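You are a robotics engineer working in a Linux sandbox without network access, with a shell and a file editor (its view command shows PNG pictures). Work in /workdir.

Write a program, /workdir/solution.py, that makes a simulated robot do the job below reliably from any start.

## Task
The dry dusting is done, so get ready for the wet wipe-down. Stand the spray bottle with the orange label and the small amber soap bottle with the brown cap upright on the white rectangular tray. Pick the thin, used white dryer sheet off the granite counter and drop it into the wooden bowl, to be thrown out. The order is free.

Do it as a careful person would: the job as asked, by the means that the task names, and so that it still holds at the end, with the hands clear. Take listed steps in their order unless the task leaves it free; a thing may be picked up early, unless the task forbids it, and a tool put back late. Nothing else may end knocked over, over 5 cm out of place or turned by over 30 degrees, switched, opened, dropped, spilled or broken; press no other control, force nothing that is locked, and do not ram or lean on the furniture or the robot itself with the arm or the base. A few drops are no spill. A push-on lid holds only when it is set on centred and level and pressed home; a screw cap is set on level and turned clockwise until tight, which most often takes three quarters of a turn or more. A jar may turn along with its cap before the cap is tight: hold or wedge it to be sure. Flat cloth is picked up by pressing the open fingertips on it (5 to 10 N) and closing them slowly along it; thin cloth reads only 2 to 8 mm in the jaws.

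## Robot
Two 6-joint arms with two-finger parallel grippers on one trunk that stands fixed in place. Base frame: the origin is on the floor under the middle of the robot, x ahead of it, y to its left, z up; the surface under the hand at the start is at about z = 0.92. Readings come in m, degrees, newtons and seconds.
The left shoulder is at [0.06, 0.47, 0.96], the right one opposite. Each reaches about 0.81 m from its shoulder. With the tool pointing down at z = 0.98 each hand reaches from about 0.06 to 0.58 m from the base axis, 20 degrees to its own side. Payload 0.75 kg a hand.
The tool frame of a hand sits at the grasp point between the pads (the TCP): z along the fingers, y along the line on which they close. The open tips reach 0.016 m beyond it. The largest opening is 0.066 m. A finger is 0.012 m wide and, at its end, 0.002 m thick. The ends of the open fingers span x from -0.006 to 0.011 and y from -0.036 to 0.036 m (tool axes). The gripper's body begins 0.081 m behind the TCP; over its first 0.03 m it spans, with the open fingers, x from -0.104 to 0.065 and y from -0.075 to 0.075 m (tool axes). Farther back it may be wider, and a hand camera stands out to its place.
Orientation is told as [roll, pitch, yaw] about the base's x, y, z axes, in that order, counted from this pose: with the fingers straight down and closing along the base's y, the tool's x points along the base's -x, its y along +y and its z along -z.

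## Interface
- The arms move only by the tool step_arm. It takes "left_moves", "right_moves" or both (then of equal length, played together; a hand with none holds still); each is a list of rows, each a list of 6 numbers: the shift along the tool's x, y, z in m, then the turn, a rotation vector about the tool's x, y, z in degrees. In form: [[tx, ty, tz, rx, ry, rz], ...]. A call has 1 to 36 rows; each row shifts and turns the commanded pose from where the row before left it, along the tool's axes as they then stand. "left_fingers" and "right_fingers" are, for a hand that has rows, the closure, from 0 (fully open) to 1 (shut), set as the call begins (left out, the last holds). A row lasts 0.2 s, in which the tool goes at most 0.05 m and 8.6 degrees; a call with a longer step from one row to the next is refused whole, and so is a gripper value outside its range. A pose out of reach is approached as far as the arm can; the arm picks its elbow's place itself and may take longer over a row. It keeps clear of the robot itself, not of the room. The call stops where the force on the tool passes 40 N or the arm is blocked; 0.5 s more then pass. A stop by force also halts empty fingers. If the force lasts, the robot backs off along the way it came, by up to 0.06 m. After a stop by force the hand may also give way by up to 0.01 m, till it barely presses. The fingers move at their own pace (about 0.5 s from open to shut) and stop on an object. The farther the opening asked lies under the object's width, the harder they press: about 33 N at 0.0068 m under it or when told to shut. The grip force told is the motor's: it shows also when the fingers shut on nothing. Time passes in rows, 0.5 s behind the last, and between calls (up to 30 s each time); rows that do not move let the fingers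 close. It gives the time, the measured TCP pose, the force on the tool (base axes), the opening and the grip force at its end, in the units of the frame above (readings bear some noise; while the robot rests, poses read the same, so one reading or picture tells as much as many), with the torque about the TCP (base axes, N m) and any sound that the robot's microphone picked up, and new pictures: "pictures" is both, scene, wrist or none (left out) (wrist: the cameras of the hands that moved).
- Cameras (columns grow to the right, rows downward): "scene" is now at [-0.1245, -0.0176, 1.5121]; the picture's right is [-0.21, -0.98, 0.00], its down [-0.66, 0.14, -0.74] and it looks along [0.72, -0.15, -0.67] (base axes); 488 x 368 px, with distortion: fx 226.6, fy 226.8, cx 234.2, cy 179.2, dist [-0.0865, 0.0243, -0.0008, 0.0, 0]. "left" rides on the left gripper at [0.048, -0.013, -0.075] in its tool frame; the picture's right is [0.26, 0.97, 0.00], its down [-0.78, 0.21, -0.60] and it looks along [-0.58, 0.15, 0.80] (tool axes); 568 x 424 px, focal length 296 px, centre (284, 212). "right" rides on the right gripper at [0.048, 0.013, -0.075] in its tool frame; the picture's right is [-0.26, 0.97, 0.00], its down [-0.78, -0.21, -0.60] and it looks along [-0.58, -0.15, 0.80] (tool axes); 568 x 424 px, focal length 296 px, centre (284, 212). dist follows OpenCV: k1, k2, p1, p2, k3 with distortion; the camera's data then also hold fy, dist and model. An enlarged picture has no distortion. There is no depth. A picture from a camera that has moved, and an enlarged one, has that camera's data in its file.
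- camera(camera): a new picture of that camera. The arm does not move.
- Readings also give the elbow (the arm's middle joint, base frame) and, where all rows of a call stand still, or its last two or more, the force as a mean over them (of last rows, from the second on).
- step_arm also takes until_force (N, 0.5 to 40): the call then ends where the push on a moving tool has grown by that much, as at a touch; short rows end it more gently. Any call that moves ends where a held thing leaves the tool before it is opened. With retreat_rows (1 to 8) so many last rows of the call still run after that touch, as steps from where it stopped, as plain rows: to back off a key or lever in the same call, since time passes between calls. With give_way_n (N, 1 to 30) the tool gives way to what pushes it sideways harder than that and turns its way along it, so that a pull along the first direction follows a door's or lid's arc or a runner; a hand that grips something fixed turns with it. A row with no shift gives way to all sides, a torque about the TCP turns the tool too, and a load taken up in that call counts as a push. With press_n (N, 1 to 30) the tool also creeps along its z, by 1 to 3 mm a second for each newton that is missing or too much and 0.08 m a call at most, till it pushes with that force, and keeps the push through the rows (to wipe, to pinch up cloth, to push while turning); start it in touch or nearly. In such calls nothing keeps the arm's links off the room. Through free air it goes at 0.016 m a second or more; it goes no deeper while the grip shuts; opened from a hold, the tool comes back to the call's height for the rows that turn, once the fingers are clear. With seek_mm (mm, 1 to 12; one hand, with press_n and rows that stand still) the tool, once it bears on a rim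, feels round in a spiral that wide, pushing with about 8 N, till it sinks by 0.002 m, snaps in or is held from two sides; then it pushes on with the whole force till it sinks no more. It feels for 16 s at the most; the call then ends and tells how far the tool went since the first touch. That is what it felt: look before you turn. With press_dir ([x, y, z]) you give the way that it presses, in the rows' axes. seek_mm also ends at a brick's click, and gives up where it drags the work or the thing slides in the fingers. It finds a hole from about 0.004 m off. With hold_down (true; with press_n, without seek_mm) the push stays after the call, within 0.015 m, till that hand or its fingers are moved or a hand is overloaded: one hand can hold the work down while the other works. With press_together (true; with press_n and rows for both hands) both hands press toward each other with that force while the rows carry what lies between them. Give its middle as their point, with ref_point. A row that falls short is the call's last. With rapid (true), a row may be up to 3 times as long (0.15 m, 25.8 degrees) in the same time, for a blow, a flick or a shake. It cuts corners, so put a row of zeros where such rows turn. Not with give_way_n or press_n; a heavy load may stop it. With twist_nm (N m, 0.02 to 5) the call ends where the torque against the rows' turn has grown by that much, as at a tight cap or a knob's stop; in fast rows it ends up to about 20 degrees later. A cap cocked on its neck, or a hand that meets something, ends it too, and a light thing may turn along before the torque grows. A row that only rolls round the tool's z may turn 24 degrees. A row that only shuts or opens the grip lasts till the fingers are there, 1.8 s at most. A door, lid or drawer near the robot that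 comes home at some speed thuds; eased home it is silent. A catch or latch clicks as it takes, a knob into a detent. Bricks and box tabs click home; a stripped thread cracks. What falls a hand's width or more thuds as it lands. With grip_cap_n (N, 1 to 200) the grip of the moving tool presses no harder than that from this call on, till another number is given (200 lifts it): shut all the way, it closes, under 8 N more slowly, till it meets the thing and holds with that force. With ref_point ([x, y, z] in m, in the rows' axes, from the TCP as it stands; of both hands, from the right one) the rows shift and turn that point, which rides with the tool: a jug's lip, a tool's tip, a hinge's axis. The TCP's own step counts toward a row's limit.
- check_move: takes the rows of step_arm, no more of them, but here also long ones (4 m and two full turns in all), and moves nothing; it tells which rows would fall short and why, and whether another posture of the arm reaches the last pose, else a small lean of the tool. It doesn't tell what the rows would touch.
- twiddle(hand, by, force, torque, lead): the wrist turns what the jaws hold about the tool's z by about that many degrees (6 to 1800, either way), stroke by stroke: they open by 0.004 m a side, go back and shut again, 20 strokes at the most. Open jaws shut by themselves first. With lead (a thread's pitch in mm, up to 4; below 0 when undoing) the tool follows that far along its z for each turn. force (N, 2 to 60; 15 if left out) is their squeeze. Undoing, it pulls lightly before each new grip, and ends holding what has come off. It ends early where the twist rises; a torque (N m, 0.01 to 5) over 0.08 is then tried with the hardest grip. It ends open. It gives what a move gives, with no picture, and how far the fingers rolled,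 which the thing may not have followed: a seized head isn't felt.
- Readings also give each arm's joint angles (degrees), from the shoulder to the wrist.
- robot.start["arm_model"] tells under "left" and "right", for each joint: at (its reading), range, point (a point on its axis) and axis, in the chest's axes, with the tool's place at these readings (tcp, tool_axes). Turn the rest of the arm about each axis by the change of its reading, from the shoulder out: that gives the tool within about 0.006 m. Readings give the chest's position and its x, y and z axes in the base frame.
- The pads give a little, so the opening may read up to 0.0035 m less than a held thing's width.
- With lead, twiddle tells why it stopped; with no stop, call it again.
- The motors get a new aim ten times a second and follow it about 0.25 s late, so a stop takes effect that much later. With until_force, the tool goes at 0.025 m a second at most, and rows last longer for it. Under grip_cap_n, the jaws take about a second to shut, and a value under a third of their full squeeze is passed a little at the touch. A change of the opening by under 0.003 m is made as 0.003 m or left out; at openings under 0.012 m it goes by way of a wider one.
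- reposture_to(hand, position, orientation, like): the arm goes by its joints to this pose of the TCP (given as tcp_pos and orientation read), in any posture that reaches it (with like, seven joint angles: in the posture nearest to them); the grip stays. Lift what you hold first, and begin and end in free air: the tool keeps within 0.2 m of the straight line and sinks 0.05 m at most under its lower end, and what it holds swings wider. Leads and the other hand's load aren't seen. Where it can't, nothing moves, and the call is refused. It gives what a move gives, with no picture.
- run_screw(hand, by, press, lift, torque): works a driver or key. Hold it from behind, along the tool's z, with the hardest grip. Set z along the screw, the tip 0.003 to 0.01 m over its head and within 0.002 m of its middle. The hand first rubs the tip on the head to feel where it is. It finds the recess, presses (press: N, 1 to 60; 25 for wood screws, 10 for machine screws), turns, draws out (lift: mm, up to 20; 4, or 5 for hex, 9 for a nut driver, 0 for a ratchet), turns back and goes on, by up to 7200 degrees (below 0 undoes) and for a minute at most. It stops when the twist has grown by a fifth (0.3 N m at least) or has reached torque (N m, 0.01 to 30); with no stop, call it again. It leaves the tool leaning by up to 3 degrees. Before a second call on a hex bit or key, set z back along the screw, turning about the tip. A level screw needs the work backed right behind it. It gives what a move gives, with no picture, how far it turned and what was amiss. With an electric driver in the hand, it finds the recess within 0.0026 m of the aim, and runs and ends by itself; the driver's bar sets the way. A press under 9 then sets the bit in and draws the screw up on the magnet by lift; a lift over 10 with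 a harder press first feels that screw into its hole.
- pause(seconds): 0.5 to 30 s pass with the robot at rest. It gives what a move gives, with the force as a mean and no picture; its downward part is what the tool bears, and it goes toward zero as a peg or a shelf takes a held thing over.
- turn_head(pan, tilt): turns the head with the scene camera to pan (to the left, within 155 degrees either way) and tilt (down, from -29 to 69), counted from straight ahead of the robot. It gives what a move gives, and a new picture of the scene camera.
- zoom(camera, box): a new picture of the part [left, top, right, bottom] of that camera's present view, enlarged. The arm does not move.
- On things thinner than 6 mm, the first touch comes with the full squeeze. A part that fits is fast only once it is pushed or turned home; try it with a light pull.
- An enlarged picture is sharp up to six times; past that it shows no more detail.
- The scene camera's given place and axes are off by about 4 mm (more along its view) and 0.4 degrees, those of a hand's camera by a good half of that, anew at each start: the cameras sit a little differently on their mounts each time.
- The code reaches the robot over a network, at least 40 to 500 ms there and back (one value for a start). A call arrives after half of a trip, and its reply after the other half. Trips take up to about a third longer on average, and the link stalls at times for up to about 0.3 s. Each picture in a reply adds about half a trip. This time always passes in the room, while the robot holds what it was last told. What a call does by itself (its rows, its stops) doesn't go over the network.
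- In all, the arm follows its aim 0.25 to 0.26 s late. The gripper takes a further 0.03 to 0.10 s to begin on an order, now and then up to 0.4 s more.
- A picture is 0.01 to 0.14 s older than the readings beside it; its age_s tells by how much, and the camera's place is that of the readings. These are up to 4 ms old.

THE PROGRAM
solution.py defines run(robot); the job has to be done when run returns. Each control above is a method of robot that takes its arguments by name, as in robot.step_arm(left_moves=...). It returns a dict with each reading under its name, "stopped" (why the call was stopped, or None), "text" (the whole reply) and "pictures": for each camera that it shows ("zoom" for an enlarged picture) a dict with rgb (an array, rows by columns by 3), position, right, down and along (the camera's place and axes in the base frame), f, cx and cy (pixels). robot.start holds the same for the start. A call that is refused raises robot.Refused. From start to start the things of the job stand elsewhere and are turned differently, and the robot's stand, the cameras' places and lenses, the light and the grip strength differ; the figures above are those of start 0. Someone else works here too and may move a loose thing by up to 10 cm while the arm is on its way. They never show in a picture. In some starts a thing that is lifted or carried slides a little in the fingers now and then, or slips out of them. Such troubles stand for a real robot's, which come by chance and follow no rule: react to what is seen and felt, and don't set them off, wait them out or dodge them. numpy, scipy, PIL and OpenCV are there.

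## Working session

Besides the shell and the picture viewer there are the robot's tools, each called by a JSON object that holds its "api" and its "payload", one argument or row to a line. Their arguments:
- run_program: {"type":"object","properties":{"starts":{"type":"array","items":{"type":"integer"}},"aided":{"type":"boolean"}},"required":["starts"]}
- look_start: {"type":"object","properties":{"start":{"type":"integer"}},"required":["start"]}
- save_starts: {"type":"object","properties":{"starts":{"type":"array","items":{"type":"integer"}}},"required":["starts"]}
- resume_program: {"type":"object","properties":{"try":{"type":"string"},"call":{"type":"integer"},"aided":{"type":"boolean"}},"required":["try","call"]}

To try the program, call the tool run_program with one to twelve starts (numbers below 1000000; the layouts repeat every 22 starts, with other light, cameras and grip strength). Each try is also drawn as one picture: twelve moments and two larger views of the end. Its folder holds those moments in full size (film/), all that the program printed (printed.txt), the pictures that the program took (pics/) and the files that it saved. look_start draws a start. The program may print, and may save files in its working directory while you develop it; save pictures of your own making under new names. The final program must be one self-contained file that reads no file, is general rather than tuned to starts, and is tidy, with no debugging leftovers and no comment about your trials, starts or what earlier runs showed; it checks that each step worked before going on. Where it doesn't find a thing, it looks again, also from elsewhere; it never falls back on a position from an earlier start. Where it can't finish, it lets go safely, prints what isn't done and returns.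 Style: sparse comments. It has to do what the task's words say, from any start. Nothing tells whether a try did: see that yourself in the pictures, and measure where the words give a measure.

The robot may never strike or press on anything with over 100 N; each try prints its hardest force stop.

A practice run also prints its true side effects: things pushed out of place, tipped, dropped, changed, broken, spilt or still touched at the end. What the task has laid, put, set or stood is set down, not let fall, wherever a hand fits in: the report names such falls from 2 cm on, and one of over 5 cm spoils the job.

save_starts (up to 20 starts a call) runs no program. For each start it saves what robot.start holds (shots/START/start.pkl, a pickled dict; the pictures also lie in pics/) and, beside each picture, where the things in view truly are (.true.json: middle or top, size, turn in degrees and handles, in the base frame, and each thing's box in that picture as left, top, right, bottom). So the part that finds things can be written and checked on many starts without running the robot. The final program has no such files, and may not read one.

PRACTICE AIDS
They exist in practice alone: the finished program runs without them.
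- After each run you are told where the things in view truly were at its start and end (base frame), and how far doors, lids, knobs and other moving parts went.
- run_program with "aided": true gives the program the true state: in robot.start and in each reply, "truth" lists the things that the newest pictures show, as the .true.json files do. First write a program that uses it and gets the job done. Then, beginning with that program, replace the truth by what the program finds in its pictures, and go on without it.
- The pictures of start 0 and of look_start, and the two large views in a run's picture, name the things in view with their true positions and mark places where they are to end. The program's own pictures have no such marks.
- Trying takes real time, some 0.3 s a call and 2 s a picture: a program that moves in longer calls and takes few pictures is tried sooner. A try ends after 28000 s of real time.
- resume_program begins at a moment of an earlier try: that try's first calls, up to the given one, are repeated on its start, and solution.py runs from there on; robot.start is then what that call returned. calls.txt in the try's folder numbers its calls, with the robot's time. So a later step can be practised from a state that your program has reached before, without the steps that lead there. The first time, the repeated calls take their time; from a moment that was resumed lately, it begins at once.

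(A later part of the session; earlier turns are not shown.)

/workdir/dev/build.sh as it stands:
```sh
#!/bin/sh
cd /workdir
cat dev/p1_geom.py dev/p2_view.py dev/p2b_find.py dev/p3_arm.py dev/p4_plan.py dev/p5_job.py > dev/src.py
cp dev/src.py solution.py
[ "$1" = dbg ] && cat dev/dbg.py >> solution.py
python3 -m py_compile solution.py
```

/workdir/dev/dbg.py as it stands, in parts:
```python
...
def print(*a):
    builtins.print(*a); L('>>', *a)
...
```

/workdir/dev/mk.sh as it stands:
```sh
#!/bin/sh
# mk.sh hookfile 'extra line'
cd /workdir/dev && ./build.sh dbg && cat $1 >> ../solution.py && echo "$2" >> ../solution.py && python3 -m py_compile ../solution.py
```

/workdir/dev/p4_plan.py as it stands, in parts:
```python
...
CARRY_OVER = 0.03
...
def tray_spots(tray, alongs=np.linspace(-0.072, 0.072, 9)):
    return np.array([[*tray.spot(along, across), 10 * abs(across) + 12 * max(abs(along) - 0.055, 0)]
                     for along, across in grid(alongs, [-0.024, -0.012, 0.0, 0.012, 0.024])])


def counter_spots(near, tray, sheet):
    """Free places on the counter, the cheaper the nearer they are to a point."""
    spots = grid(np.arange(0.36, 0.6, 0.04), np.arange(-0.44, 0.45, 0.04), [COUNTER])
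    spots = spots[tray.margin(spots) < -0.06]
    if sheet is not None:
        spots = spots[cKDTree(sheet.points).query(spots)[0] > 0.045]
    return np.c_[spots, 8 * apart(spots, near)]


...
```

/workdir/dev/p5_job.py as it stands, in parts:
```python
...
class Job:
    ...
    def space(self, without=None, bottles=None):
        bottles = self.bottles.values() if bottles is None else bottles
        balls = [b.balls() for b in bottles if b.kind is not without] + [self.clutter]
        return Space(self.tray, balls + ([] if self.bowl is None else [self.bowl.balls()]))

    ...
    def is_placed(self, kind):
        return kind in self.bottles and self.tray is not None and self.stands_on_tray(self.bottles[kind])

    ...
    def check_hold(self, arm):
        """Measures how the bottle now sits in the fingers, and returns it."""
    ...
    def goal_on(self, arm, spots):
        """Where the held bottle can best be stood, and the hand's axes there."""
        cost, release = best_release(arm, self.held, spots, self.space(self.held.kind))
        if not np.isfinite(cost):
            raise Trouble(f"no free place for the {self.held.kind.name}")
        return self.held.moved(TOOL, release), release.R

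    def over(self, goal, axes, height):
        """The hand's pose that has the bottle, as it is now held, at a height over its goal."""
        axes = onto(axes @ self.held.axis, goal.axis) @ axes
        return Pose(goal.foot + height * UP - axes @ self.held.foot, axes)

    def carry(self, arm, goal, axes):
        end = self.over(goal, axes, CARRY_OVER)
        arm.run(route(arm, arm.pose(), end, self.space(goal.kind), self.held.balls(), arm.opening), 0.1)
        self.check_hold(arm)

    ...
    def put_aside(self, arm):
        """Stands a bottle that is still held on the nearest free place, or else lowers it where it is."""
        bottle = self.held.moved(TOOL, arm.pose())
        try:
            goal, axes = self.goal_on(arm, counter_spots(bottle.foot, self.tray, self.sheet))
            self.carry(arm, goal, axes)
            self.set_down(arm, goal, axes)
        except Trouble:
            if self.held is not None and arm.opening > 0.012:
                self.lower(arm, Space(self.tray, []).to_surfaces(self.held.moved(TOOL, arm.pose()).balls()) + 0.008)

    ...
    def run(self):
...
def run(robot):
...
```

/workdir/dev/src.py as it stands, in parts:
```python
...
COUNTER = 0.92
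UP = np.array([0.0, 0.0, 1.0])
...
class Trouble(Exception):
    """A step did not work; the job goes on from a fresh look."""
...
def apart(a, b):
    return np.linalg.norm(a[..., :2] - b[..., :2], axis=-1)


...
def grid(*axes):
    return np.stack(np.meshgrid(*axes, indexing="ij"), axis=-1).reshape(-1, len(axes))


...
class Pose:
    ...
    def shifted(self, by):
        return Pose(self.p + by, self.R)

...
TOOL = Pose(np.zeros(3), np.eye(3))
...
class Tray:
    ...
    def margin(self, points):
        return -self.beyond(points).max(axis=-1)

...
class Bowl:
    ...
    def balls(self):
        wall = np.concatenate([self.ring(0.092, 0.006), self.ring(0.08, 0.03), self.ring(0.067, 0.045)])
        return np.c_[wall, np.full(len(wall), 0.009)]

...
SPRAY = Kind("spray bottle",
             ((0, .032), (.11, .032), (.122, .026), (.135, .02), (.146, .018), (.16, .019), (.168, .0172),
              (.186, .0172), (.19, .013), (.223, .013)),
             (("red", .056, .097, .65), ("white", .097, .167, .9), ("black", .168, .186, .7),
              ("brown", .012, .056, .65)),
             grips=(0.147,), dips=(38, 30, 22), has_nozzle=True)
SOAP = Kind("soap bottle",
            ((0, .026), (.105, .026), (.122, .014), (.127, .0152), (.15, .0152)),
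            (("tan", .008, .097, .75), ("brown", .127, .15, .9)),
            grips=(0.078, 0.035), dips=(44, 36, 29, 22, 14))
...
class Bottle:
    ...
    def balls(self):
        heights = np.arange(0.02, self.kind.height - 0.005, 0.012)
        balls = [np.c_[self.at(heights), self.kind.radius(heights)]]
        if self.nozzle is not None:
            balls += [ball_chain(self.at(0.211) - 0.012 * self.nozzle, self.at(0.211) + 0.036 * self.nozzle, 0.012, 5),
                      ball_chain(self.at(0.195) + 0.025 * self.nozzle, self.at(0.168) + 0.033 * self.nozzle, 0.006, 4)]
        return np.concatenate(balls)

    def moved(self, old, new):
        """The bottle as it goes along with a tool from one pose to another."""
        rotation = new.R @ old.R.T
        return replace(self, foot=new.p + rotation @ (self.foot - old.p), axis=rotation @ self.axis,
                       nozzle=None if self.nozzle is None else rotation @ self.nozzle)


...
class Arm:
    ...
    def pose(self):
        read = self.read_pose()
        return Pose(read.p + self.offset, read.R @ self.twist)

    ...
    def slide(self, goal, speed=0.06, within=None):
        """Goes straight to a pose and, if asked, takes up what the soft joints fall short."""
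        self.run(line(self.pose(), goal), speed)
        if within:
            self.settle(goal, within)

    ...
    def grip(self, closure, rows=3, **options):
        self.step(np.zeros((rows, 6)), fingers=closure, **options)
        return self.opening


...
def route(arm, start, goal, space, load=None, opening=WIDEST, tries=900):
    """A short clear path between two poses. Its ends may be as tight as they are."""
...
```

```bash
cd /workdir/dev; python3 sum.py '014*'; grep -n -A14 'took spray' ../runs/014_start60/log.txt | cut -c1-260 | head -70; grep -A2 LOOK ../runs/014_start60/log.txt | grep spray
```

```text
014_start57 
   spray@24 h147 a38 > h146 a38 s0.78 z21 t2 > h146 a38 s0.94 z27 t0 > h147 a38 s0.90 z1 t1 
   soap@63 h78 a36 > h78 a36 s0.73 z27 t0 > h81 a37 s0.98 z43 t2 > h80 a36 s1.00 z-1 t1 
   pinch@98 w 0.0018 32.9 | end 0.010755, 1.0)
014_start58 
   spray@24 h145 a38 > h146 a38 s0.80 z20 t4 > h147 a38 s0.94 z34 t1 > h147 a38 s0.93 z1 t1 
   soap@64 h80 a37 > h80 a37 s0.95 z31 t0 > h80 a37 s0.94 z22 t1 > h80 a36 s0.96 z-0 t0 
   pinch@98 w 0.0024 4.8 | end 0.010503, 1.0)
014_start59 
   spray@24 h148 a38 > h149 a38 s0.85 z23 t1 > h147 a38 s0.92 z19 t1 > h149 a38 s0.89 z1 t0 
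   soap@61 h80 a44 > h76 a44 s0.83 z25 t2 > h79 a44 s0.88 z41 t2 > h80 a41 s0.90 z-1 t1 
   pinch@95 w 0.0022 18.7 | end 0.010062, 1.0)
014_start60 
   soap@22 h79 a44 > h79 a44 s1.10 z24 t0 > h80 a46 s1.09 z13 t1 > h81 a46 s1.04 z-0 t2 
   spray@63 h149 a38 
   ~64 w 0.0143 33.4 stopped in row 8 (right hand): the held thing left the tool; the commanded pose is now the measured one ['stopped in row 8 (right hand): 
   !64 the right arm was stopped: stopped in row 8 (right hand): the held thing left the tool; the commanded pose is now the measured one > h201 a36 s0.77 z-38 t4 > h200 a38 s0.78 z-37 t1 
   spray@100 h147 a38 > h148 a38 s0.71 z20 t4 
   ~106 w 0.0 25.5 stopped in row 7 (right hand): the held thing left the tool; the commanded pose is now the measured one ['stopped in row 7 (right hand): th 
   !106 the right arm was stopped: stopped in row 7 (right hand): the held thing left the tool; the commanded pose is now the measured one 
   spray@130 h148 a39 > h151 a40 s0.68 z20 t2 > h149 a40 s0.81 z38 t2 > h150 a40 s0.78 z-0 t1 
   pinch@164 w 0.0022 33.2 | end 0.011691, 1.0)
014_start61 
   spray@23 h147 a38 > h147 a38 s0.80 z21 t3 > h149 a38 s1.01 z41 t1 > h149 a38 s0.95 z-1 t2 
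   soap@62 h78 a36 > h79 a37 s0.85 z23 t0 > h79 a35 s1.01 z23 t1 > h80 a35 s1.01 z-1 t2 
   pinch@98 w 0.0019 33.3 | end 0.009315, 1.0)
014_start62 
   soap@27 h81 a45 > h81 a45 s0.99 z36 t2 > h79 a44 s1.03 z21 t1 > h81 a44 s1.03 z-1 t2 
   spray@69 h148 a38 > h150 a38 s0.82 z23 t2 > h149 a38 s0.91 z37 t0 > h149 a37 s0.86 z1 t1 
   pinch@103 w 0.0023 15.6 | end 0.012114, 1.0)
014_start63 
   spray@24 h148 a38 > h150 a39 s0.84 z16 t1 > h149 a39 s0.88 z18 t1 > h149 a40 s0.81 z0 t2 
   soap@61 h79 a44 > h80 a44 s1.03 z21 t3 > h79 a43 s1.03 z53 t2 > h79 a42 s1.02 z1 t1 
   pinch@95 w 0.0023 6.5 | end 0.009774, 1.0)
014_start64 
   spray@24 h148 a38 > h179 a38 s0.71 z-11 t1 > h190 a40 s0.91 z4 t1 > h190 a40 s0.87 z0 t1 
   soap@61 h79 a44 > h79 a44 s1.02 z20 t2 > h78 a44 s0.99 z56 t3 > h78 a42 s1.01 z2 t1 
   pinch@95 w 0.0022 23.9 | end 00000001, 1.0)
64:[63 85s] took spray bottle foot [ 0.1168 -0.0007  0.0911] axis [-0.79  0.   -0.62] noz [-0.51 -0.56  0.65] s 0.80
65-[64 88s]   step right 8 {} [0.4387, -0.1622, 1.125] F [-2.5, -3.2, 0.7] w 0.0143 33.4 stopped in row 8 (right hand): the held thing left the tool; the commanded pose is now the measured one ['stopped in row 8 (right hand): the held thing left the tool; the 
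66-[64 88s] >> the right arm was stopped: stopped in row 8 (right hand): the held thing left the tool; the commanded pose is now the measured one
67-[65 91s]   step right 7 {} [0.3638, -0.1196, 1.1271] F [11.4, 5.2, 21.0] w 0.0143 33.2  
68-[67 91s]   hand right off [ 3.3 -5.  -3.6] twist [-0.2  1.3  4.7] true [ 0.3671 -0.1246  1.1235]
69-[67 91s] hold spray bottle foot [0.1689 0.0001 0.112 ] axis [-0.8  -0.01 -0.59] noz [-0.49 -0.56  0.67] s 0.77 world [ 0.3753 -0.1371  0.9214] [-0.066  0.015  0.998]
70-[68 94s]   step right 4 {} [0.3582, -0.1053, 1.1258] F [-3.3, -10.8, 0.2] w 0.0143 33.4  
71-[69 95s]   step right 2 {} [0.3574, -0.1016, 1.1254] F [-9.4, -10.6, -6.1] w 0.0143 32.6  
72-[70 97s]   step right 4 {} [0.3653, -0.1012, 1.1323] F [9.5, 11.8, 3.1] w 0.0141 32.7  
73-[71 98s]   step right 2 {} [0.3637, -0.1052, 1.1344] F [4.2, 5.8, -9.1] w 0.0141 33.3  
74-[72 99s]   step right 3 {} [0.3642, -0.1048, 1.1306] F [9.7, 10.3, 3.7] w 0.0141 33.2  
75-[73 101s]   step right 2 {} [0.364, -0.1049, 1.1266] F [8.5, 11.9, 5.4] w 0.0141 33.5  
76-[74 102s]   step right 2 {} [0.364, -0.1054, 1.1266] F [8.4, 11.1, 7.6] w 0.0141 33.0  
77-[75 103s]   step right 1 {} [0.3633, -0.1061, 1.1267] F [0.9, 0.7, -7.5] w 0.0141 32.9  
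78-[77 103s]   hand right off [ 2.9 -5.  -3.5] twist [-0.3  1.3  4.7] true [ 0.3662 -0.1111  1.1232]
--
103:[100 135s] took spray bottle foot [ 0.116  -0.0009  0.0911] axis [-0.78  0.   -0.62] noz [-0.61 -0.23  0.76] s 0.67
104-[101 137s]   step right 8 {} [0.3766, -0.1166, 1.1217] F [-1.9, -2.1, -12.4] w 0.0365 32.9  
105-[102 138s]   step right 2 {} [0.3754, -0.1177, 1.1302] F [1.0, 0.6, -12.6] w 0.0365 32.7  
106-[104 138s]   hand right off [ 2.3 -4.5 -3.3] twist [-0.7  1.2  4.6] true [ 0.3777 -0.1222  1.1269]
107-[104 138s] hold spray bottle foot [ 0.118  -0.0004  0.0905] axis [-0.79  0.01 -0.61] noz [-0.59 -0.24  0.77] s 0.71 world [ 0.3714 -0.1293  0.9785] [0.039 0.05  0.998]
108-[105 138s] tray changed False Tray(middle=array([ 0.5195, -0.3027,  0.959 ]), yaw=np.float64(-0.008), score=0.723851884801115)
109-[106 143s]   step right 14 {} [0.4215, -0.187, 1.1546] F [-0.4, -2.6, -1.9] w 0.0 25.5 stopped in row 7 (right hand): the held thing left the tool; the commanded pose is now the measured one ['stopped in row 7 (right hand): the held thing left the tool; th
110-[106 143s] >> the right arm was stopped: stopped in row 7 (right hand): the held thing left the tool; the commanded pose is now the measured one
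111-[107 145s]   step right 3 {'right_fingers': 0.0} [0.4216, -0.1867, 1.1549] F [0.4, 1.2, 3.4] w 0.066 0.1  
112-[108 148s]   step right 12 {} [0.2457, -0.438, 1.2627] F [-2.8, 5.1, -13.5] w 0.066 0.0  
113-[116 148s]   hand left off [ 3.7 -2.   2.9] twist [ 1.  -1.  -5.6] true [0.2515 0.439  1.2644]
114-[116 148s]   hand right off [-2.4  1.9  0.1] twist [-1.5 -1.2  2.1] true [ 0.2433 -0.4361  1.2628]
115-[116 148s]   find_bowl Bowl(middle=array([0.45 , 0.294, 0.972]), score=1.0)
116-[116 148s]   find_sheet (array([ 0.4749, -0.0101,  0.92  ]), 0.018090000000000002, 0.0)
117-[116 148s] LOOK {'thorough': False} tray Tray(middle=array([ 0.5198, -0.302 ,  0.959 ]), yaw=np.float64(-0.004), score=0.7190514119962852) bowl Bowl(middle=array([0.45 , 0.294, 0.972]), score=1.0) sheet (array([ 0.4749, -0.0101,  0.92  ]), 0.01809000000000
--
135:[130 173s] took spray bottle foot [0.1164 0.0002 0.0913] axis [-0.78 -0.   -0.63] noz [-0.63 -0.01  0.78] s 0.65
136-[131 175s]   step right 8 {} [0.3924, -0.135, 1.1209] F [-0.4, -1.0, -11.9] w 0.0365 27.8  
137-[132 176s]   step right 2 {} [0.3907, -0.1362, 1.1334] F [-0.4, 2.1, -12.6] w 0.0365 27.7  
138-[134 176s]   hand right off [ 2.4 -4.6 -3.3] twist [-0.8  1.2  4.6] true [ 0.3931 -0.1408  1.1301]
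139-[134 176s] hold spray bottle foot [ 0.1167 -0.0011  0.0963] axis [-0.77 -0.   -0.64] noz [-0.64 -0.02  0.77] s 0.68 world [ 0.3905 -0.145   0.9789] [0.022 0.021 1.   ]
140-[135 176s] tray changed False Tray(middle=array([ 0.5198, -0.302 ,  0.959 ]), yaw=np.float64(-0.004), score=0.7190514119962852)
141-[136 182s]   step right 12 {} [0.4655, -0.2971, 1.1493] F [14.0, 6.7, 1.5] w 0.0365 27.5  
142-[138 182s]   hand right off [ 1.2 -3.9 -2.9] twist [-1.   1.1  4.6] true [ 0.4667 -0.301   1.1464]
143-[138 182s] hold spray bottle foot [ 0.1139 -0.0011  0.0963] axis [-0.77  0.   -0.64] noz [-0.64 -0.02  0.77] s 0.81 world [ 0.4692 -0.2972  0.9973] [-0.01  -0.029  1.   ]
144-[139 182s] tray changed False Tray(middle=array([ 0.5198, -0.302 ,  0.959 ]), yaw=np.float64(-0.004), score=0.7190514119962852)
145-[140 186s]   step right 4 {} [0.4631, -0.2991, 1.1313] F [10.9, 2.6, 3.9] w 0.0365 27.4  
146-[141 188s]   step right 6 {} [0.4622, -0.2984, 1.1126] F [8.5, 4.8, 3.7] w 0.0365 27.7  
147-[142 189s]   step right 2 {} [0.4629, -0.298, 1.1117] F [10.2, 4.3, 7.9] w 0.0365 27.6  
148-[143 190s]   step right 1 {} [0.4625, -0.2982, 1.1117] F [1.0, -0.5, -6.0] w 0.0365 28.0  
149-[145 190s]   hand right off [ 2.  -4.3 -3. ] twist [-0.7  1.3  4.8] true [ 0.4645 -0.3025  1.1087]
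     spray bottle foot [ 0.442  -0.1725  0.92  ] axis [0. 0. 1.] noz [1.   0.06 0.  ] s 0.78
     spray bottle foot [ 0.44   -0.1715  0.92  ] axis [0. 0. 1.] noz [1.   0.06 0.  ] s 0.84
     spray bottle foot [ 0.3765 -0.1245  0.92  ] axis [0. 0. 1.] noz [0.83 0.55 0.  ] s 0.79
     spray bottle foot [ 0.396  -0.1445  0.92  ] axis [0. 0. 1.] noz [0.72 0.69 0.  ] s 0.80
     spray bottle foot [ 0.466 -0.304  0.959] axis [0. 0. 1.] noz [0.92 0.4  0.  ] s 0.84
     spray bottle foot [ 0.466 -0.304  0.959] axis [0. 0. 1.] noz [0.92 0.4  0.  ] s 0.84
```

View /workdir/runs/014_start60/film.png

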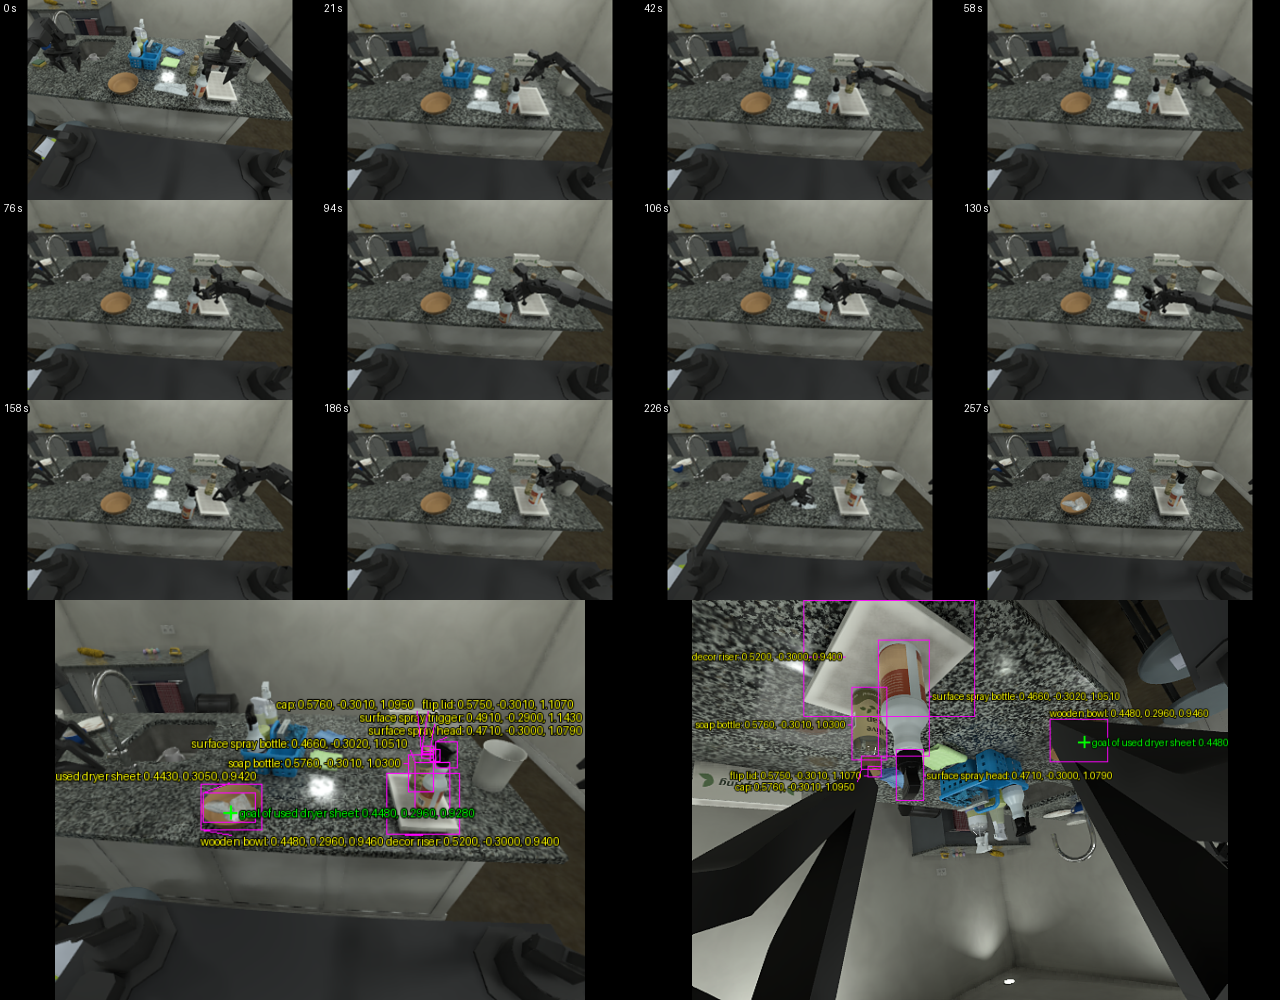

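```bash
cd /workdir/dev; python3 - <<'E'
def sub(f,a,b):
    s=open(f).read(); assert s.count(a)==1,(f,a,s.count(a)); open(f,'w').write(s.replace(a,b))
sub('p4_plan.py','''    spots = grid(np.arange(0.36, 0.6, 0.04), np.arange(-0.44, 0.45, 0.04), [COUNTER])
    spots = spots[tray.margin(spots) < -0.06]
''','''    spots = near * [1, 1, 0] + grid(*[np.linspace(-0.4, 0.4, 21)] * 2, [COUNTER])
    spots = spots[(tray.margin(spots) < -0.042) & (spots[:, 0] > 0.33) & (np.abs(spots[:, 1]) < 0.45)]
''')
sub('p5_job.py','''        """Stands a bottle that is still held on the nearest free place, or else lowers it where it is."""
        bottle = self.held.moved(TOOL, arm.pose())
        try:
            goal, axes = self.goal_on(arm, counter_spots(bottle.foot, self.tray, self.sheet))
            self.carry(arm, goal, axes)
''','''        """Stands a bottle that is still held on the nearest free place, or else lowers it where it is."""
        try:
            foot, on_tray = self.check_hold(arm).foot, tray_spots(self.tray)
            on_tray[:, 3] += 8 * apart(on_tray, foot)
            goal, axes = self.goal_on(arm, np.concatenate([on_tray, counter_spots(foot, self.tray, self.sheet)]))
            if apart(goal.foot, foot) > 0.015:
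                arm.slide(arm.pose().shifted(max(goal.foot[2] + 0.02 - foot[2], 0.0) * UP), within=0.012)
                self.carry(arm, goal, axes)
''')
E
grep -n "def put_aside" -A18 p5_job.py; grep -n 'def counter_spots' -A10 p4_plan.py; cat topple.py
```

```text
346:    def put_aside(self, arm):
347-        """Stands a bottle that is still held on the nearest free place, or else lowers it where it is."""
348-        try:
349-            foot, on_tray = self.check_hold(arm).foot, tray_spots(self.tray)
350-            on_tray[:, 3] += 8 * apart(on_tray, foot)
351-            goal, axes = self.goal_on(arm, np.concatenate([on_tray, counter_spots(foot, self.tray, self.sheet)]))
352-            if apart(goal.foot, foot) > 0.015:
353-                arm.slide(arm.pose().shifted(max(goal.foot[2] + 0.02 - foot[2], 0.0) * UP), within=0.012)
354-                self.carry(arm, goal, axes)
355-            self.set_down(arm, goal, axes)
356-        except Trouble:
357-            if self.held is not None and arm.opening > 0.012:
358-                self.lower(arm, Space(self.tray, []).to_surfaces(self.held.moved(TOOL, arm.pose()).balls()) + 0.008)
359-
360-    # The sheet
361-
362-    def choose_pinch(self):
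363-        if self.sheet is None or self.bowl is None or self.sheet_in_bowl() or self.tries[Sheet] >= self.MOST_TRIES:
364-            return None
228:def counter_spots(near, tray, sheet):
229-    """Free places on the counter, the cheaper the nearer they are to a point."""
230-    spots = near * [1, 1, 0] + grid(*[np.linspace(-0.4, 0.4, 21)] * 2, [COUNTER])
231-    spots = spots[(tray.margin(spots) < -0.042) & (spots[:, 0] > 0.33) & (np.abs(spots[:, 1]) < 0.45)]
232-    if sheet is not None:
233-        spots = spots[cKDTree(sheet.points).query(spots)[0] > 0.045]
234-    return np.c_[spots, 8 * apart(spots, near)]
235-
236-
237-SHEET_BALLS = np.c_[0.07 * level(np.linspace(-np.pi, np.pi, 10, endpoint=False)) + 0.016 * UP, np.full(10, 0.03)]
238-

# ---- practice: let each bottle fall over once on its way
_carry = Job.carry
_done = set()
def _topple(self, arm, goal, axes):
    kind = self.held.kind
    if kind in _done or kind.name.split()[0] not in WHICH:
        return _carry(self, arm, goal, axes)
    _done.add(kind)
    dice = np.random.default_rng(int(self.link.robot.start['pictures']['scene']['rgb'].sum()) + len(_done))
    goal = self.over(goal, axes, CARRY_OVER)
    path = route(arm, arm.pose(), goal, self.space(kind), self.held.balls(), arm.opening)
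    arm.run(path[:max(2, int(len(path.p) * dice.uniform(0.05, 0.7)))], 0.1)
    now = arm.pose()
    for _ in range(50):
        tilted = Pose(now.p, turn(level(dice.uniform(-3.14, 3.14)) * np.radians(TILT)) @ now.R)
        if arm.posture(stack([tilted]))[2][0] > 3: break
    arm.slide(tilted); arm.grip(0.0, rows=8)
    raise Trouble('practice drop')
Job.carry = _topple
_look = Job.look
def _look2(self, **k):
    _look(self, **k)
    for t in self.link.last.get('truth', []):
        if t['name'] in ('surface spray bottle', 'soap bottle'): L('TRUE', t['name'], t.get('centre'), 'yaw', t.get('yaw'), 'tilt', t.get('tilt'))
Job.look = _look2
_pan = Eyes.panorama
def _pan2(self):
    r = _pan(self); self.link.call('camera', camera='scene'); _state['truth'] = self.link.last.get('truth'); return r
```

```bash
cd /workdir/dev; python3 - <<'E'
def sub(f,a,b):
    s=open(f).read(); assert s.count(a)==1,(f,a,s.count(a)); open(f,'w').write(s.replace(a,b))
sub('p4_plan.py','''    spots = spots[(tray.margin(spots) < -0.042) & (spots[:, 0] > 0.33) & (np.abs(spots[:, 1]) < 0.45)]
''','''    in_front = (spots[:, 0] > 0.32) & (spots[:, 0] < max(0.6, near[0] + 0.01)) & (np.abs(spots[:, 1]) < 0.45)
    spots = spots[in_front & (tray.margin(spots) < -0.045)]
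''')
sub('p5_job.py','''            if apart(goal.foot, foot) > 0.015:
                arm.slide(arm.pose().shifted(max(goal.foot[2] + 0.02 - foot[2], 0.0) * UP), within=0.012)
                self.carry(arm, goal, axes)
''','''            if foot[2] < goal.foot[2] + 0.015:
                arm.slide(arm.pose().shifted((goal.foot[2] + CARRY_OVER - foot[2]) * UP), within=0.012)
            self.carry(arm, goal, axes)
''')
E
./build.sh dbg; sed -n 60,68p ../runs/014_start60/calls.txt | cut -c1-200
```

```text
60 81.2 s zoom
61 81.8 s camera
62 83.3 s step_arm
63 85.4 s step_arm
64 88.3 s step_arm
65 90.8 s step_arm
66 91.1 s zoom
67 91.7 s camera
68 93.9 s step_arm
```

{"api": "run_program", "payload": {
  "starts": [60],
  "aided": true
}}

```text
start 60: the program ran to its end; ended at 170 s after 119 calls; force stops 0; side effects: none; picture: runs/015_start60/film.png
truly, at the start (base frame, m): surface spray bottle middle [0.44, -0.17, 1.011], turned 180.0 degrees; decor riser top [0.52, -0.3, 0.959], turned 0.0 degrees; soap bottle middle [0.636, -0.149, 0.99], turned -42.0 degrees; used dryer sheet middle [0.471, -0.004, 0.925], its own corners [[0.439, -0.118, 0.933], [0.53, -0.101, 0.92], [0.492, 0.077, 0.955], [0.511, 0.068, 0.932]], 62% lying open; wooden bowl middle [0.448, 0.296, 0.946], turned -59.0 degrees; surface spray head middle [0.446, -0.17, 1.039], turned 180.0 degrees; surface spray nozzle middle [0.481, -0.17, 1.131], turned to -0.0 degrees (shut -90.0, open 0.0); decor riser middle [0.52, -0.3, 0.94], turned 0.0 degrees; flip lid middle [0.636, -0.149, 1.067], turned to -0.0 degrees (shut 0.0, open 150.0); cap middle [0.636, -0.149, 1.055], turned -42.0 degrees; window spray trigger middle [0.661, 0.265, 1.137], turned to -0.0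 degrees (shut 0.0, open 17.0); window spray head middle [0.69, 0.267, 1.061], turned 4.0 degrees
truly, at the end (base frame, m): surface spray bottle middle [0.463, -0.302, 1.051], turned 165.0 degrees; soap bottle middle [0.575, -0.3, 1.03], turned -90.0 degrees; used dryer sheet middle [0.442, 0.308, 0.942], its own corners [[0.426, 0.224, 0.938], [0.504, 0.25, 0.945], [0.457, 0.337, 0.972], [0.474, 0.336, 0.953]], 36% lying open; wooden bowl middle [0.448, 0.296, 0.946], turned -59.0 degrees; surface spray head middle [0.468, -0.304, 1.079], turned 165.0 degrees; surface spray nozzle middle [0.503, -0.313, 1.171], turned to -0.0 degrees (shut -90.0, open 0.0); surface spray trigger middle [0.49, -0.309, 1.143], turned to -0.0 degrees (shut 0.0, open 17.0); flip lid middle [0.574, -0.3, 1.107], turned to -0.0 degrees (shut 0.0, open 150.0); cap middle [0.575, -0.3, 1.095], turned -90.0 degrees; decor riser middle [0.52, -0.3, 0.94], turned 0.0 degrees
truly, parts that move: surface spray nozzle turns from -90 (shut) to 0 (open) degrees: -0 at the start, -0 to -0 on the way, -0 at the end; flip lid turns from 0 (shut) to 150 (open) degrees: -0 at the start, -0 to -0 on the way, -0 at the end; window spray trigger turns from 0 (shut) to 17 (open) degrees: -0 at the start, -0 to -0 on the way, -0 at the end; window spray nozzle turns from -90 (shut) to 0 (open) degrees: -0 at the start, -0 to -0 on the way, -0 at the end; surface spray trigger turns from 0 (shut) to 17 (open) degrees: -0 at the start, -0 to -0 on the way, -0 at the end; box flap turns from 0 (shut) to 170 (open) degrees: -0 at the start, -0 to -0 on the way, -0 at the end; degreaser spray trigger turns from 0 (shut) to 17 (open) degrees: -0 at the start, -0 to -0 on the way, -0 at the end
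the right hand takes the soap bottle
the right hand takes the spray bottle
the left hand takes the dryer sheet
done: both bottles stand on the tray and the dryer sheet is in the bowl
```

```bash
cd /workdir/dev; python3 sum.py '015*'; grep -m1 -A32 'took spray' ../runs/015_start60/log.txt | cut -c1-200
```

```text
015_start60 
   soap@22 h81 a44 > h79 a44 s1.07 z25 t1 > h83 a47 s1.09 z9 t0 > h82 a45 s1.04 z-0 t1 
   spray@63 h147 a38 > h147 a38 s0.85 z20 t3 > h148 a38 s0.87 z37 t1 > h149 a37 s0.88 z1 t0 
   pinch@98 w 0.0024 7.6 | end 00000001, 1.0)
[63 85s] took spray bottle foot [0.1165 0.0004 0.0901] axis [-0.78  0.01 -0.62] noz [-0.52 -0.56  0.65] s 0.75
[64 87s]   step right 8 {} [0.4418, -0.1641, 1.1212] F [-3.6, -2.0, -12.1] w 0.0363 31.8  
[65 88s]   step right 2 {} [0.4406, -0.1644, 1.1292] F [2.3, -0.9, -13.7] w 0.0363 31.3  
[67 88s]   hand right off [ 1.7 -4.8 -3.9] twist [-0.8  1.2  4.6] true [ 0.4423 -0.1692  1.1253]
[67 88s] hold spray bottle foot [ 0.115  -0.0013  0.0913] axis [-0.79  0.01 -0.62] noz [-0.51 -0.57  0.64] s 0.85 world [ 0.438  -0.1743  0.9786] [0.033 0.036 0.999]
[68 88s] tray changed False Tray(middle=array([ 0.519, -0.302,  0.959]), yaw=np.float64(0.006), score=0.7007856625896207)
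[69 93s]   step right 10 {} [0.463, -0.2984, 1.1473] F [13.3, 6.9, 4.0] w 0.0363 31.3  
[71 93s]   hand right off [ 1.4 -4.1 -3.1] twist [-0.9  1.1  4.6] true [ 0.4644 -0.3025  1.1442]
[71 93s] hold spray bottle foot [ 0.1156 -0.0065  0.0932] axis [-0.78  0.04 -0.62] noz [-0.53 -0.57  0.63] s 0.87 world [ 0.4681 -0.3031  0.9956] [-0.021  0.003  1.   ]
[72 93s] tray changed False Tray(middle=array([ 0.519, -0.302,  0.959]), yaw=np.float64(0.006), score=0.7007856625896207)
[73 97s]   step right 3 {} [0.4628, -0.2998, 1.1341] F [9.5, 4.0, 4.7] w 0.0363 31.5  
[74 99s]   step right 7 {} [0.4617, -0.3001, 1.1116] F [9.6, 3.1, 5.4] w 0.0363 30.8  
[75 100s]   step right 2 {} [0.4624, -0.2994, 1.1111] F [11.9, 5.4, 8.6] w 0.0363 31.1  
[76 101s]   step right 1 {} [0.4616, -0.2997, 1.1112] F [2.4, -0.9, -6.0] w 0.0363 31.1  
[78 101s]   hand right off [ 1.9 -4.  -2.9] twist [-0.6  1.2  4.8] true [ 0.4635 -0.3037  1.1083]
[78 101s] hold spray bottle foot [ 0.1187 -0.0052  0.0896] axis [-0.8   0.04 -0.6 ] noz [-0.51 -0.57  0.64] s 0.88 world [ 0.464  -0.3032  0.9595] [-0.005  0.001  1.   ]
[79 104s]   step right 3 {'right_fingers': 0.0} [0.4605, -0.2998, 1.1104] F [0.4, 0.3, -5.0] w 0.066 0.0  
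[80 107s]   step right 11 {} [0.3901, -0.3312, 1.1706] F [5.4, 5.1, -0.2] w 0.066 0.2  
[81 110s]   step right 8 {} [0.2418, -0.44, 1.2639] F [-4.3, 5.8, -13.8] w 0.066 0.1  
[89 110s]   hand left off [ 3.9 -2.3  2.4] twist [ 1.  -1.  -5.6] true [0.2521 0.4388 1.2638]
[89 110s]   hand right off [-2.   1.3  0.2] twist [-1.6 -1.2  2.1] true [ 0.2398 -0.4387  1.2641]
[89 110s]   find_bowl Bowl(middle=array([0.45 , 0.295, 0.972]), score=1.0)
[89 110s]   find_sheet (array([ 0.4746, -0.0071,  0.92  ]), 0.017739, 0.0)
[89 110s] LOOK {'thorough': False} tray Tray(middle=array([ 0.5198, -0.3027,  0.959 ]), yaw=np.float64(-0.006), score=0.6803349243915255) bowl Bowl(middle=array([0.45 , 0.295, 0.972]), score=1.0) shee
     spray bottle foot [ 0.464 -0.304  0.959] axis [0. 0. 1.] noz [ 0.96 -0.28  0.  ] s 0.88
     soap bottle foot [ 0.574  -0.3015  0.959 ] axis [0. 0. 1.] noz None s 1.10
[89 110s] PLAN None
[89 110s] PINCH ('left', -0.03, array([ 0.4746, -0.0071,  0.937 ]), 'z', array([ 0.33, -0.18, -0.93]), 'y', array([0.48, 0.87, 0.  ]))
[89 110s] >> the left hand takes the dryer sheet
[90 121s]   step left 19 {} [0.4479, 0.0077, 1.0161] F [-18.8, 24.7, -10.2] w 0.066 0.0  
[93 121s]   hand left off [ 2.   1.8 -1.1] twist [ 1.2  1.3 -6.5] true [0.4499 0.0095 1.015 ]
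[94 126s]   step left 9 {} [0.4717, -0.0132, 0.9587] F [3.6, -4.7, 7.1] w 0.066 0.0  
[95 127s]   step left 1 {} [0.4731, -0.0095, 0.9433] F [11.4, -16.1, 5.8] w 0.066 0.1  
```

```bash
cd /workdir/dev; cat > aside.py <<'E'

# ---- practice: a step is broken off with the bottle still held
_take, _carry, _done = Job.take, Job.carry, set()
def _take2(self, plan):
    _take(self, plan); arm = plan.arm
    if plan.bottle.kind is SPRAY and SPRAY not in _done:
        _done.add(SPRAY); arm.grip(0.0); arm.slide(arm.pose().shifted(0.052 * UP), within=0.004); arm.grip(1.0, rows=5)
        raise Trouble('practice break')
def _carry2(self, arm, goal, axes):
    if self.held.kind is SOAP and SOAP not in _done:
        _done.add(SOAP); dice = np.random.default_rng(int(self.link.robot.start['pictures']['scene']['rgb'].sum()))
        path = route(arm, arm.pose(), self.over(goal, axes, CARRY_OVER), self.space(SOAP), self.held.balls(), arm.opening)
        arm.run(path[:max(2, int(len(path.p) * dice.uniform(0.2, 0.8)))], 0.1)
        raise Trouble('practice break')
    return _carry(self, arm, goal, axes)
Job.take, Job.carry = _take2, _carry2
Job.choose_pinch = lambda self: None
Job.undone = lambda self: [k.name for k in (SPRAY, SOAP) if not self.is_placed(k)]
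E
./mk.sh aside.py ""; python3 - <<'E'
import glob,re
for f in sorted(glob.glob('/workdir/runs/0*/log.txt')):
    t=open(f).read()
    if int(f.split('/')[3][:3])<8: continue
    g=lambda p:[float(x) for x in re.findall(p,t)]
    tr=g(r'LOOK .*?Tray\(.*?score=([0-9.]+)'); bo=g(r'LOOK .*?Bowl\(.*?score=([0-9.]+)'); sp=g(r'\n     spray.* s ([0-9.]+)'); so=g(r'\n     soap.* s ([0-9.]+)'); cs=g(r'confirm spray.* s ([0-9.]+)'); co=g(r'confirm soap.* s ([0-9.]+)')
    print(f.split('/')[3], *[f'{n} {min(v):.2f}' if v else n+' -' for n,v in (('tray',tr),('bowl',bo),('spray',sp),('soap',so),('cspray',cs),('csoap',co))])
E
```

```text
008_start29 tray 0.75 bowl 0.86 spray 0.70 soap 0.88 cspray 0.81 csoap 0.85
008_start30 tray 0.77 bowl 0.85 spray 0.83 soap 0.84 cspray 0.75 csoap 0.74
008_start31 tray 0.71 bowl 0.85 spray 0.81 soap 0.92 cspray 0.71 csoap 1.02
008_start32 tray 0.71 bowl 0.86 spray 0.78 soap 0.88 cspray 0.77 csoap 0.57
008_start33 tray 0.75 bowl 0.91 spray 0.70 soap 0.92 cspray 0.82 csoap 0.75
008_start34 tray 0.74 bowl 0.90 spray 0.79 soap 1.00 cspray 0.63 csoap 0.80
008_start35 tray 0.66 bowl 0.85 spray 0.80 soap 0.96 cspray 0.78 csoap 0.49
008_start36 tray 0.64 bowl 0.93 spray 0.81 soap 0.94 cspray 0.74 csoap 0.66
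009_start37 tray 0.90 bowl 0.85 spray 0.71 soap 0.51 cspray 0.83 csoap 0.87
009_start38 tray 0.80 bowl 0.74 spray 0.45 soap 0.62 cspray 0.72 csoap 1.05
009_start39 tray 0.81 bowl 0.69 spray 0.86 soap 0.90 cspray 0.78 csoap 0.86
010_start40 tray 0.73 bowl 0.89 spray 0.78 soap 0.95 cspray 0.80 csoap 0.85
010_start41 tray 0.90 bowl 0.92 spray 0.66 soap 0.86 cspray 0.67 csoap 0.94
010_start42 tray 0.89 bowl 0.85 spray 0.71 soap 0.85 cspray 0.84 csoap 0.89
010_start43 tray 0.83 bowl 0.93 spray 0.79 soap 1.00 cspray 0.69 csoap 0.82
011_start44 tray 0.79 bowl 0.90 spray 0.86 soap 0.87 cspray - csoap -
011_start45 tray 0.91 bowl 0.77 spray 0.84 soap 0.82 cspray - csoap -
011_start47 tray 0.92 bowl 0.80 spray 0.84 soap 1.03 cspray - csoap -
011_start48 tray 0.88 bowl 0.80 spray 0.85 soap 0.98 cspray - csoap -
012_start45 tray 0.92 bowl 0.83 spray 0.86 soap 0.85 cspray - csoap -
012_start49 tray 0.83 bowl 0.80 spray 0.68 soap 0.77 cspray - csoap -
012_start50 tray 0.76 bowl 0.87 spray 0.81 soap 1.02 cspray - csoap -
012_start52 tray 0.95 bowl 0.76 spray 0.83 soap 0.92 cspray - csoap -
013_start53 tray 0.72 bowl 0.85 spray 0.76 soap 0.92 cspray 0.74 csoap 0.99
013_start54 tray 0.88 bowl 0.88 spray 0.63 soap 0.85 cspray 0.80 csoap 0.97
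013_start55 tray 0.87 bowl 0.85 spray 0.71 soap 0.92 cspray 0.82 csoap 0.85
013_start56 tray 0.84 bowl 0.83 spray 0.76 soap 1.00 cspray 0.82 csoap 0.84
014_start57 tray 0.77 bowl 0.90 spray 0.79 soap 0.95 cspray 0.77 csoap 0.77
014_start58 tray 0.76 bowl 0.90 spray 0.84 soap 0.98 cspray 0.74 csoap 0.94
014_start59 tray 0.91 bowl 0.90 spray 0.74 soap 0.96 cspray 0.81 csoap 0.84
014_start60 tray 0.68 bowl 0.86 spray 0.78 soap 1.05 cspray 0.65 csoap 1.06
014_start61 tray 0.75 bowl 0.85 spray 0.80 soap 0.96 cspray 0.77 csoap 0.96
014_start62 tray 0.73 bowl 0.86 spray 0.80 soap 0.91 cspray 0.77 csoap 0.82
014_start63 tray 0.89 bowl 0.90 spray 0.68 soap 1.02 cspray 0.62 csoap 1.00
014_start64 tray 0.90 bowl 0.85 spray 0.64 soap 0.99 cspray 0.81 csoap 1.01
015_start60 tray 0.68 bowl 0.86 spray 0.82 soap 1.06 cspray 0.75 csoap 1.07
```

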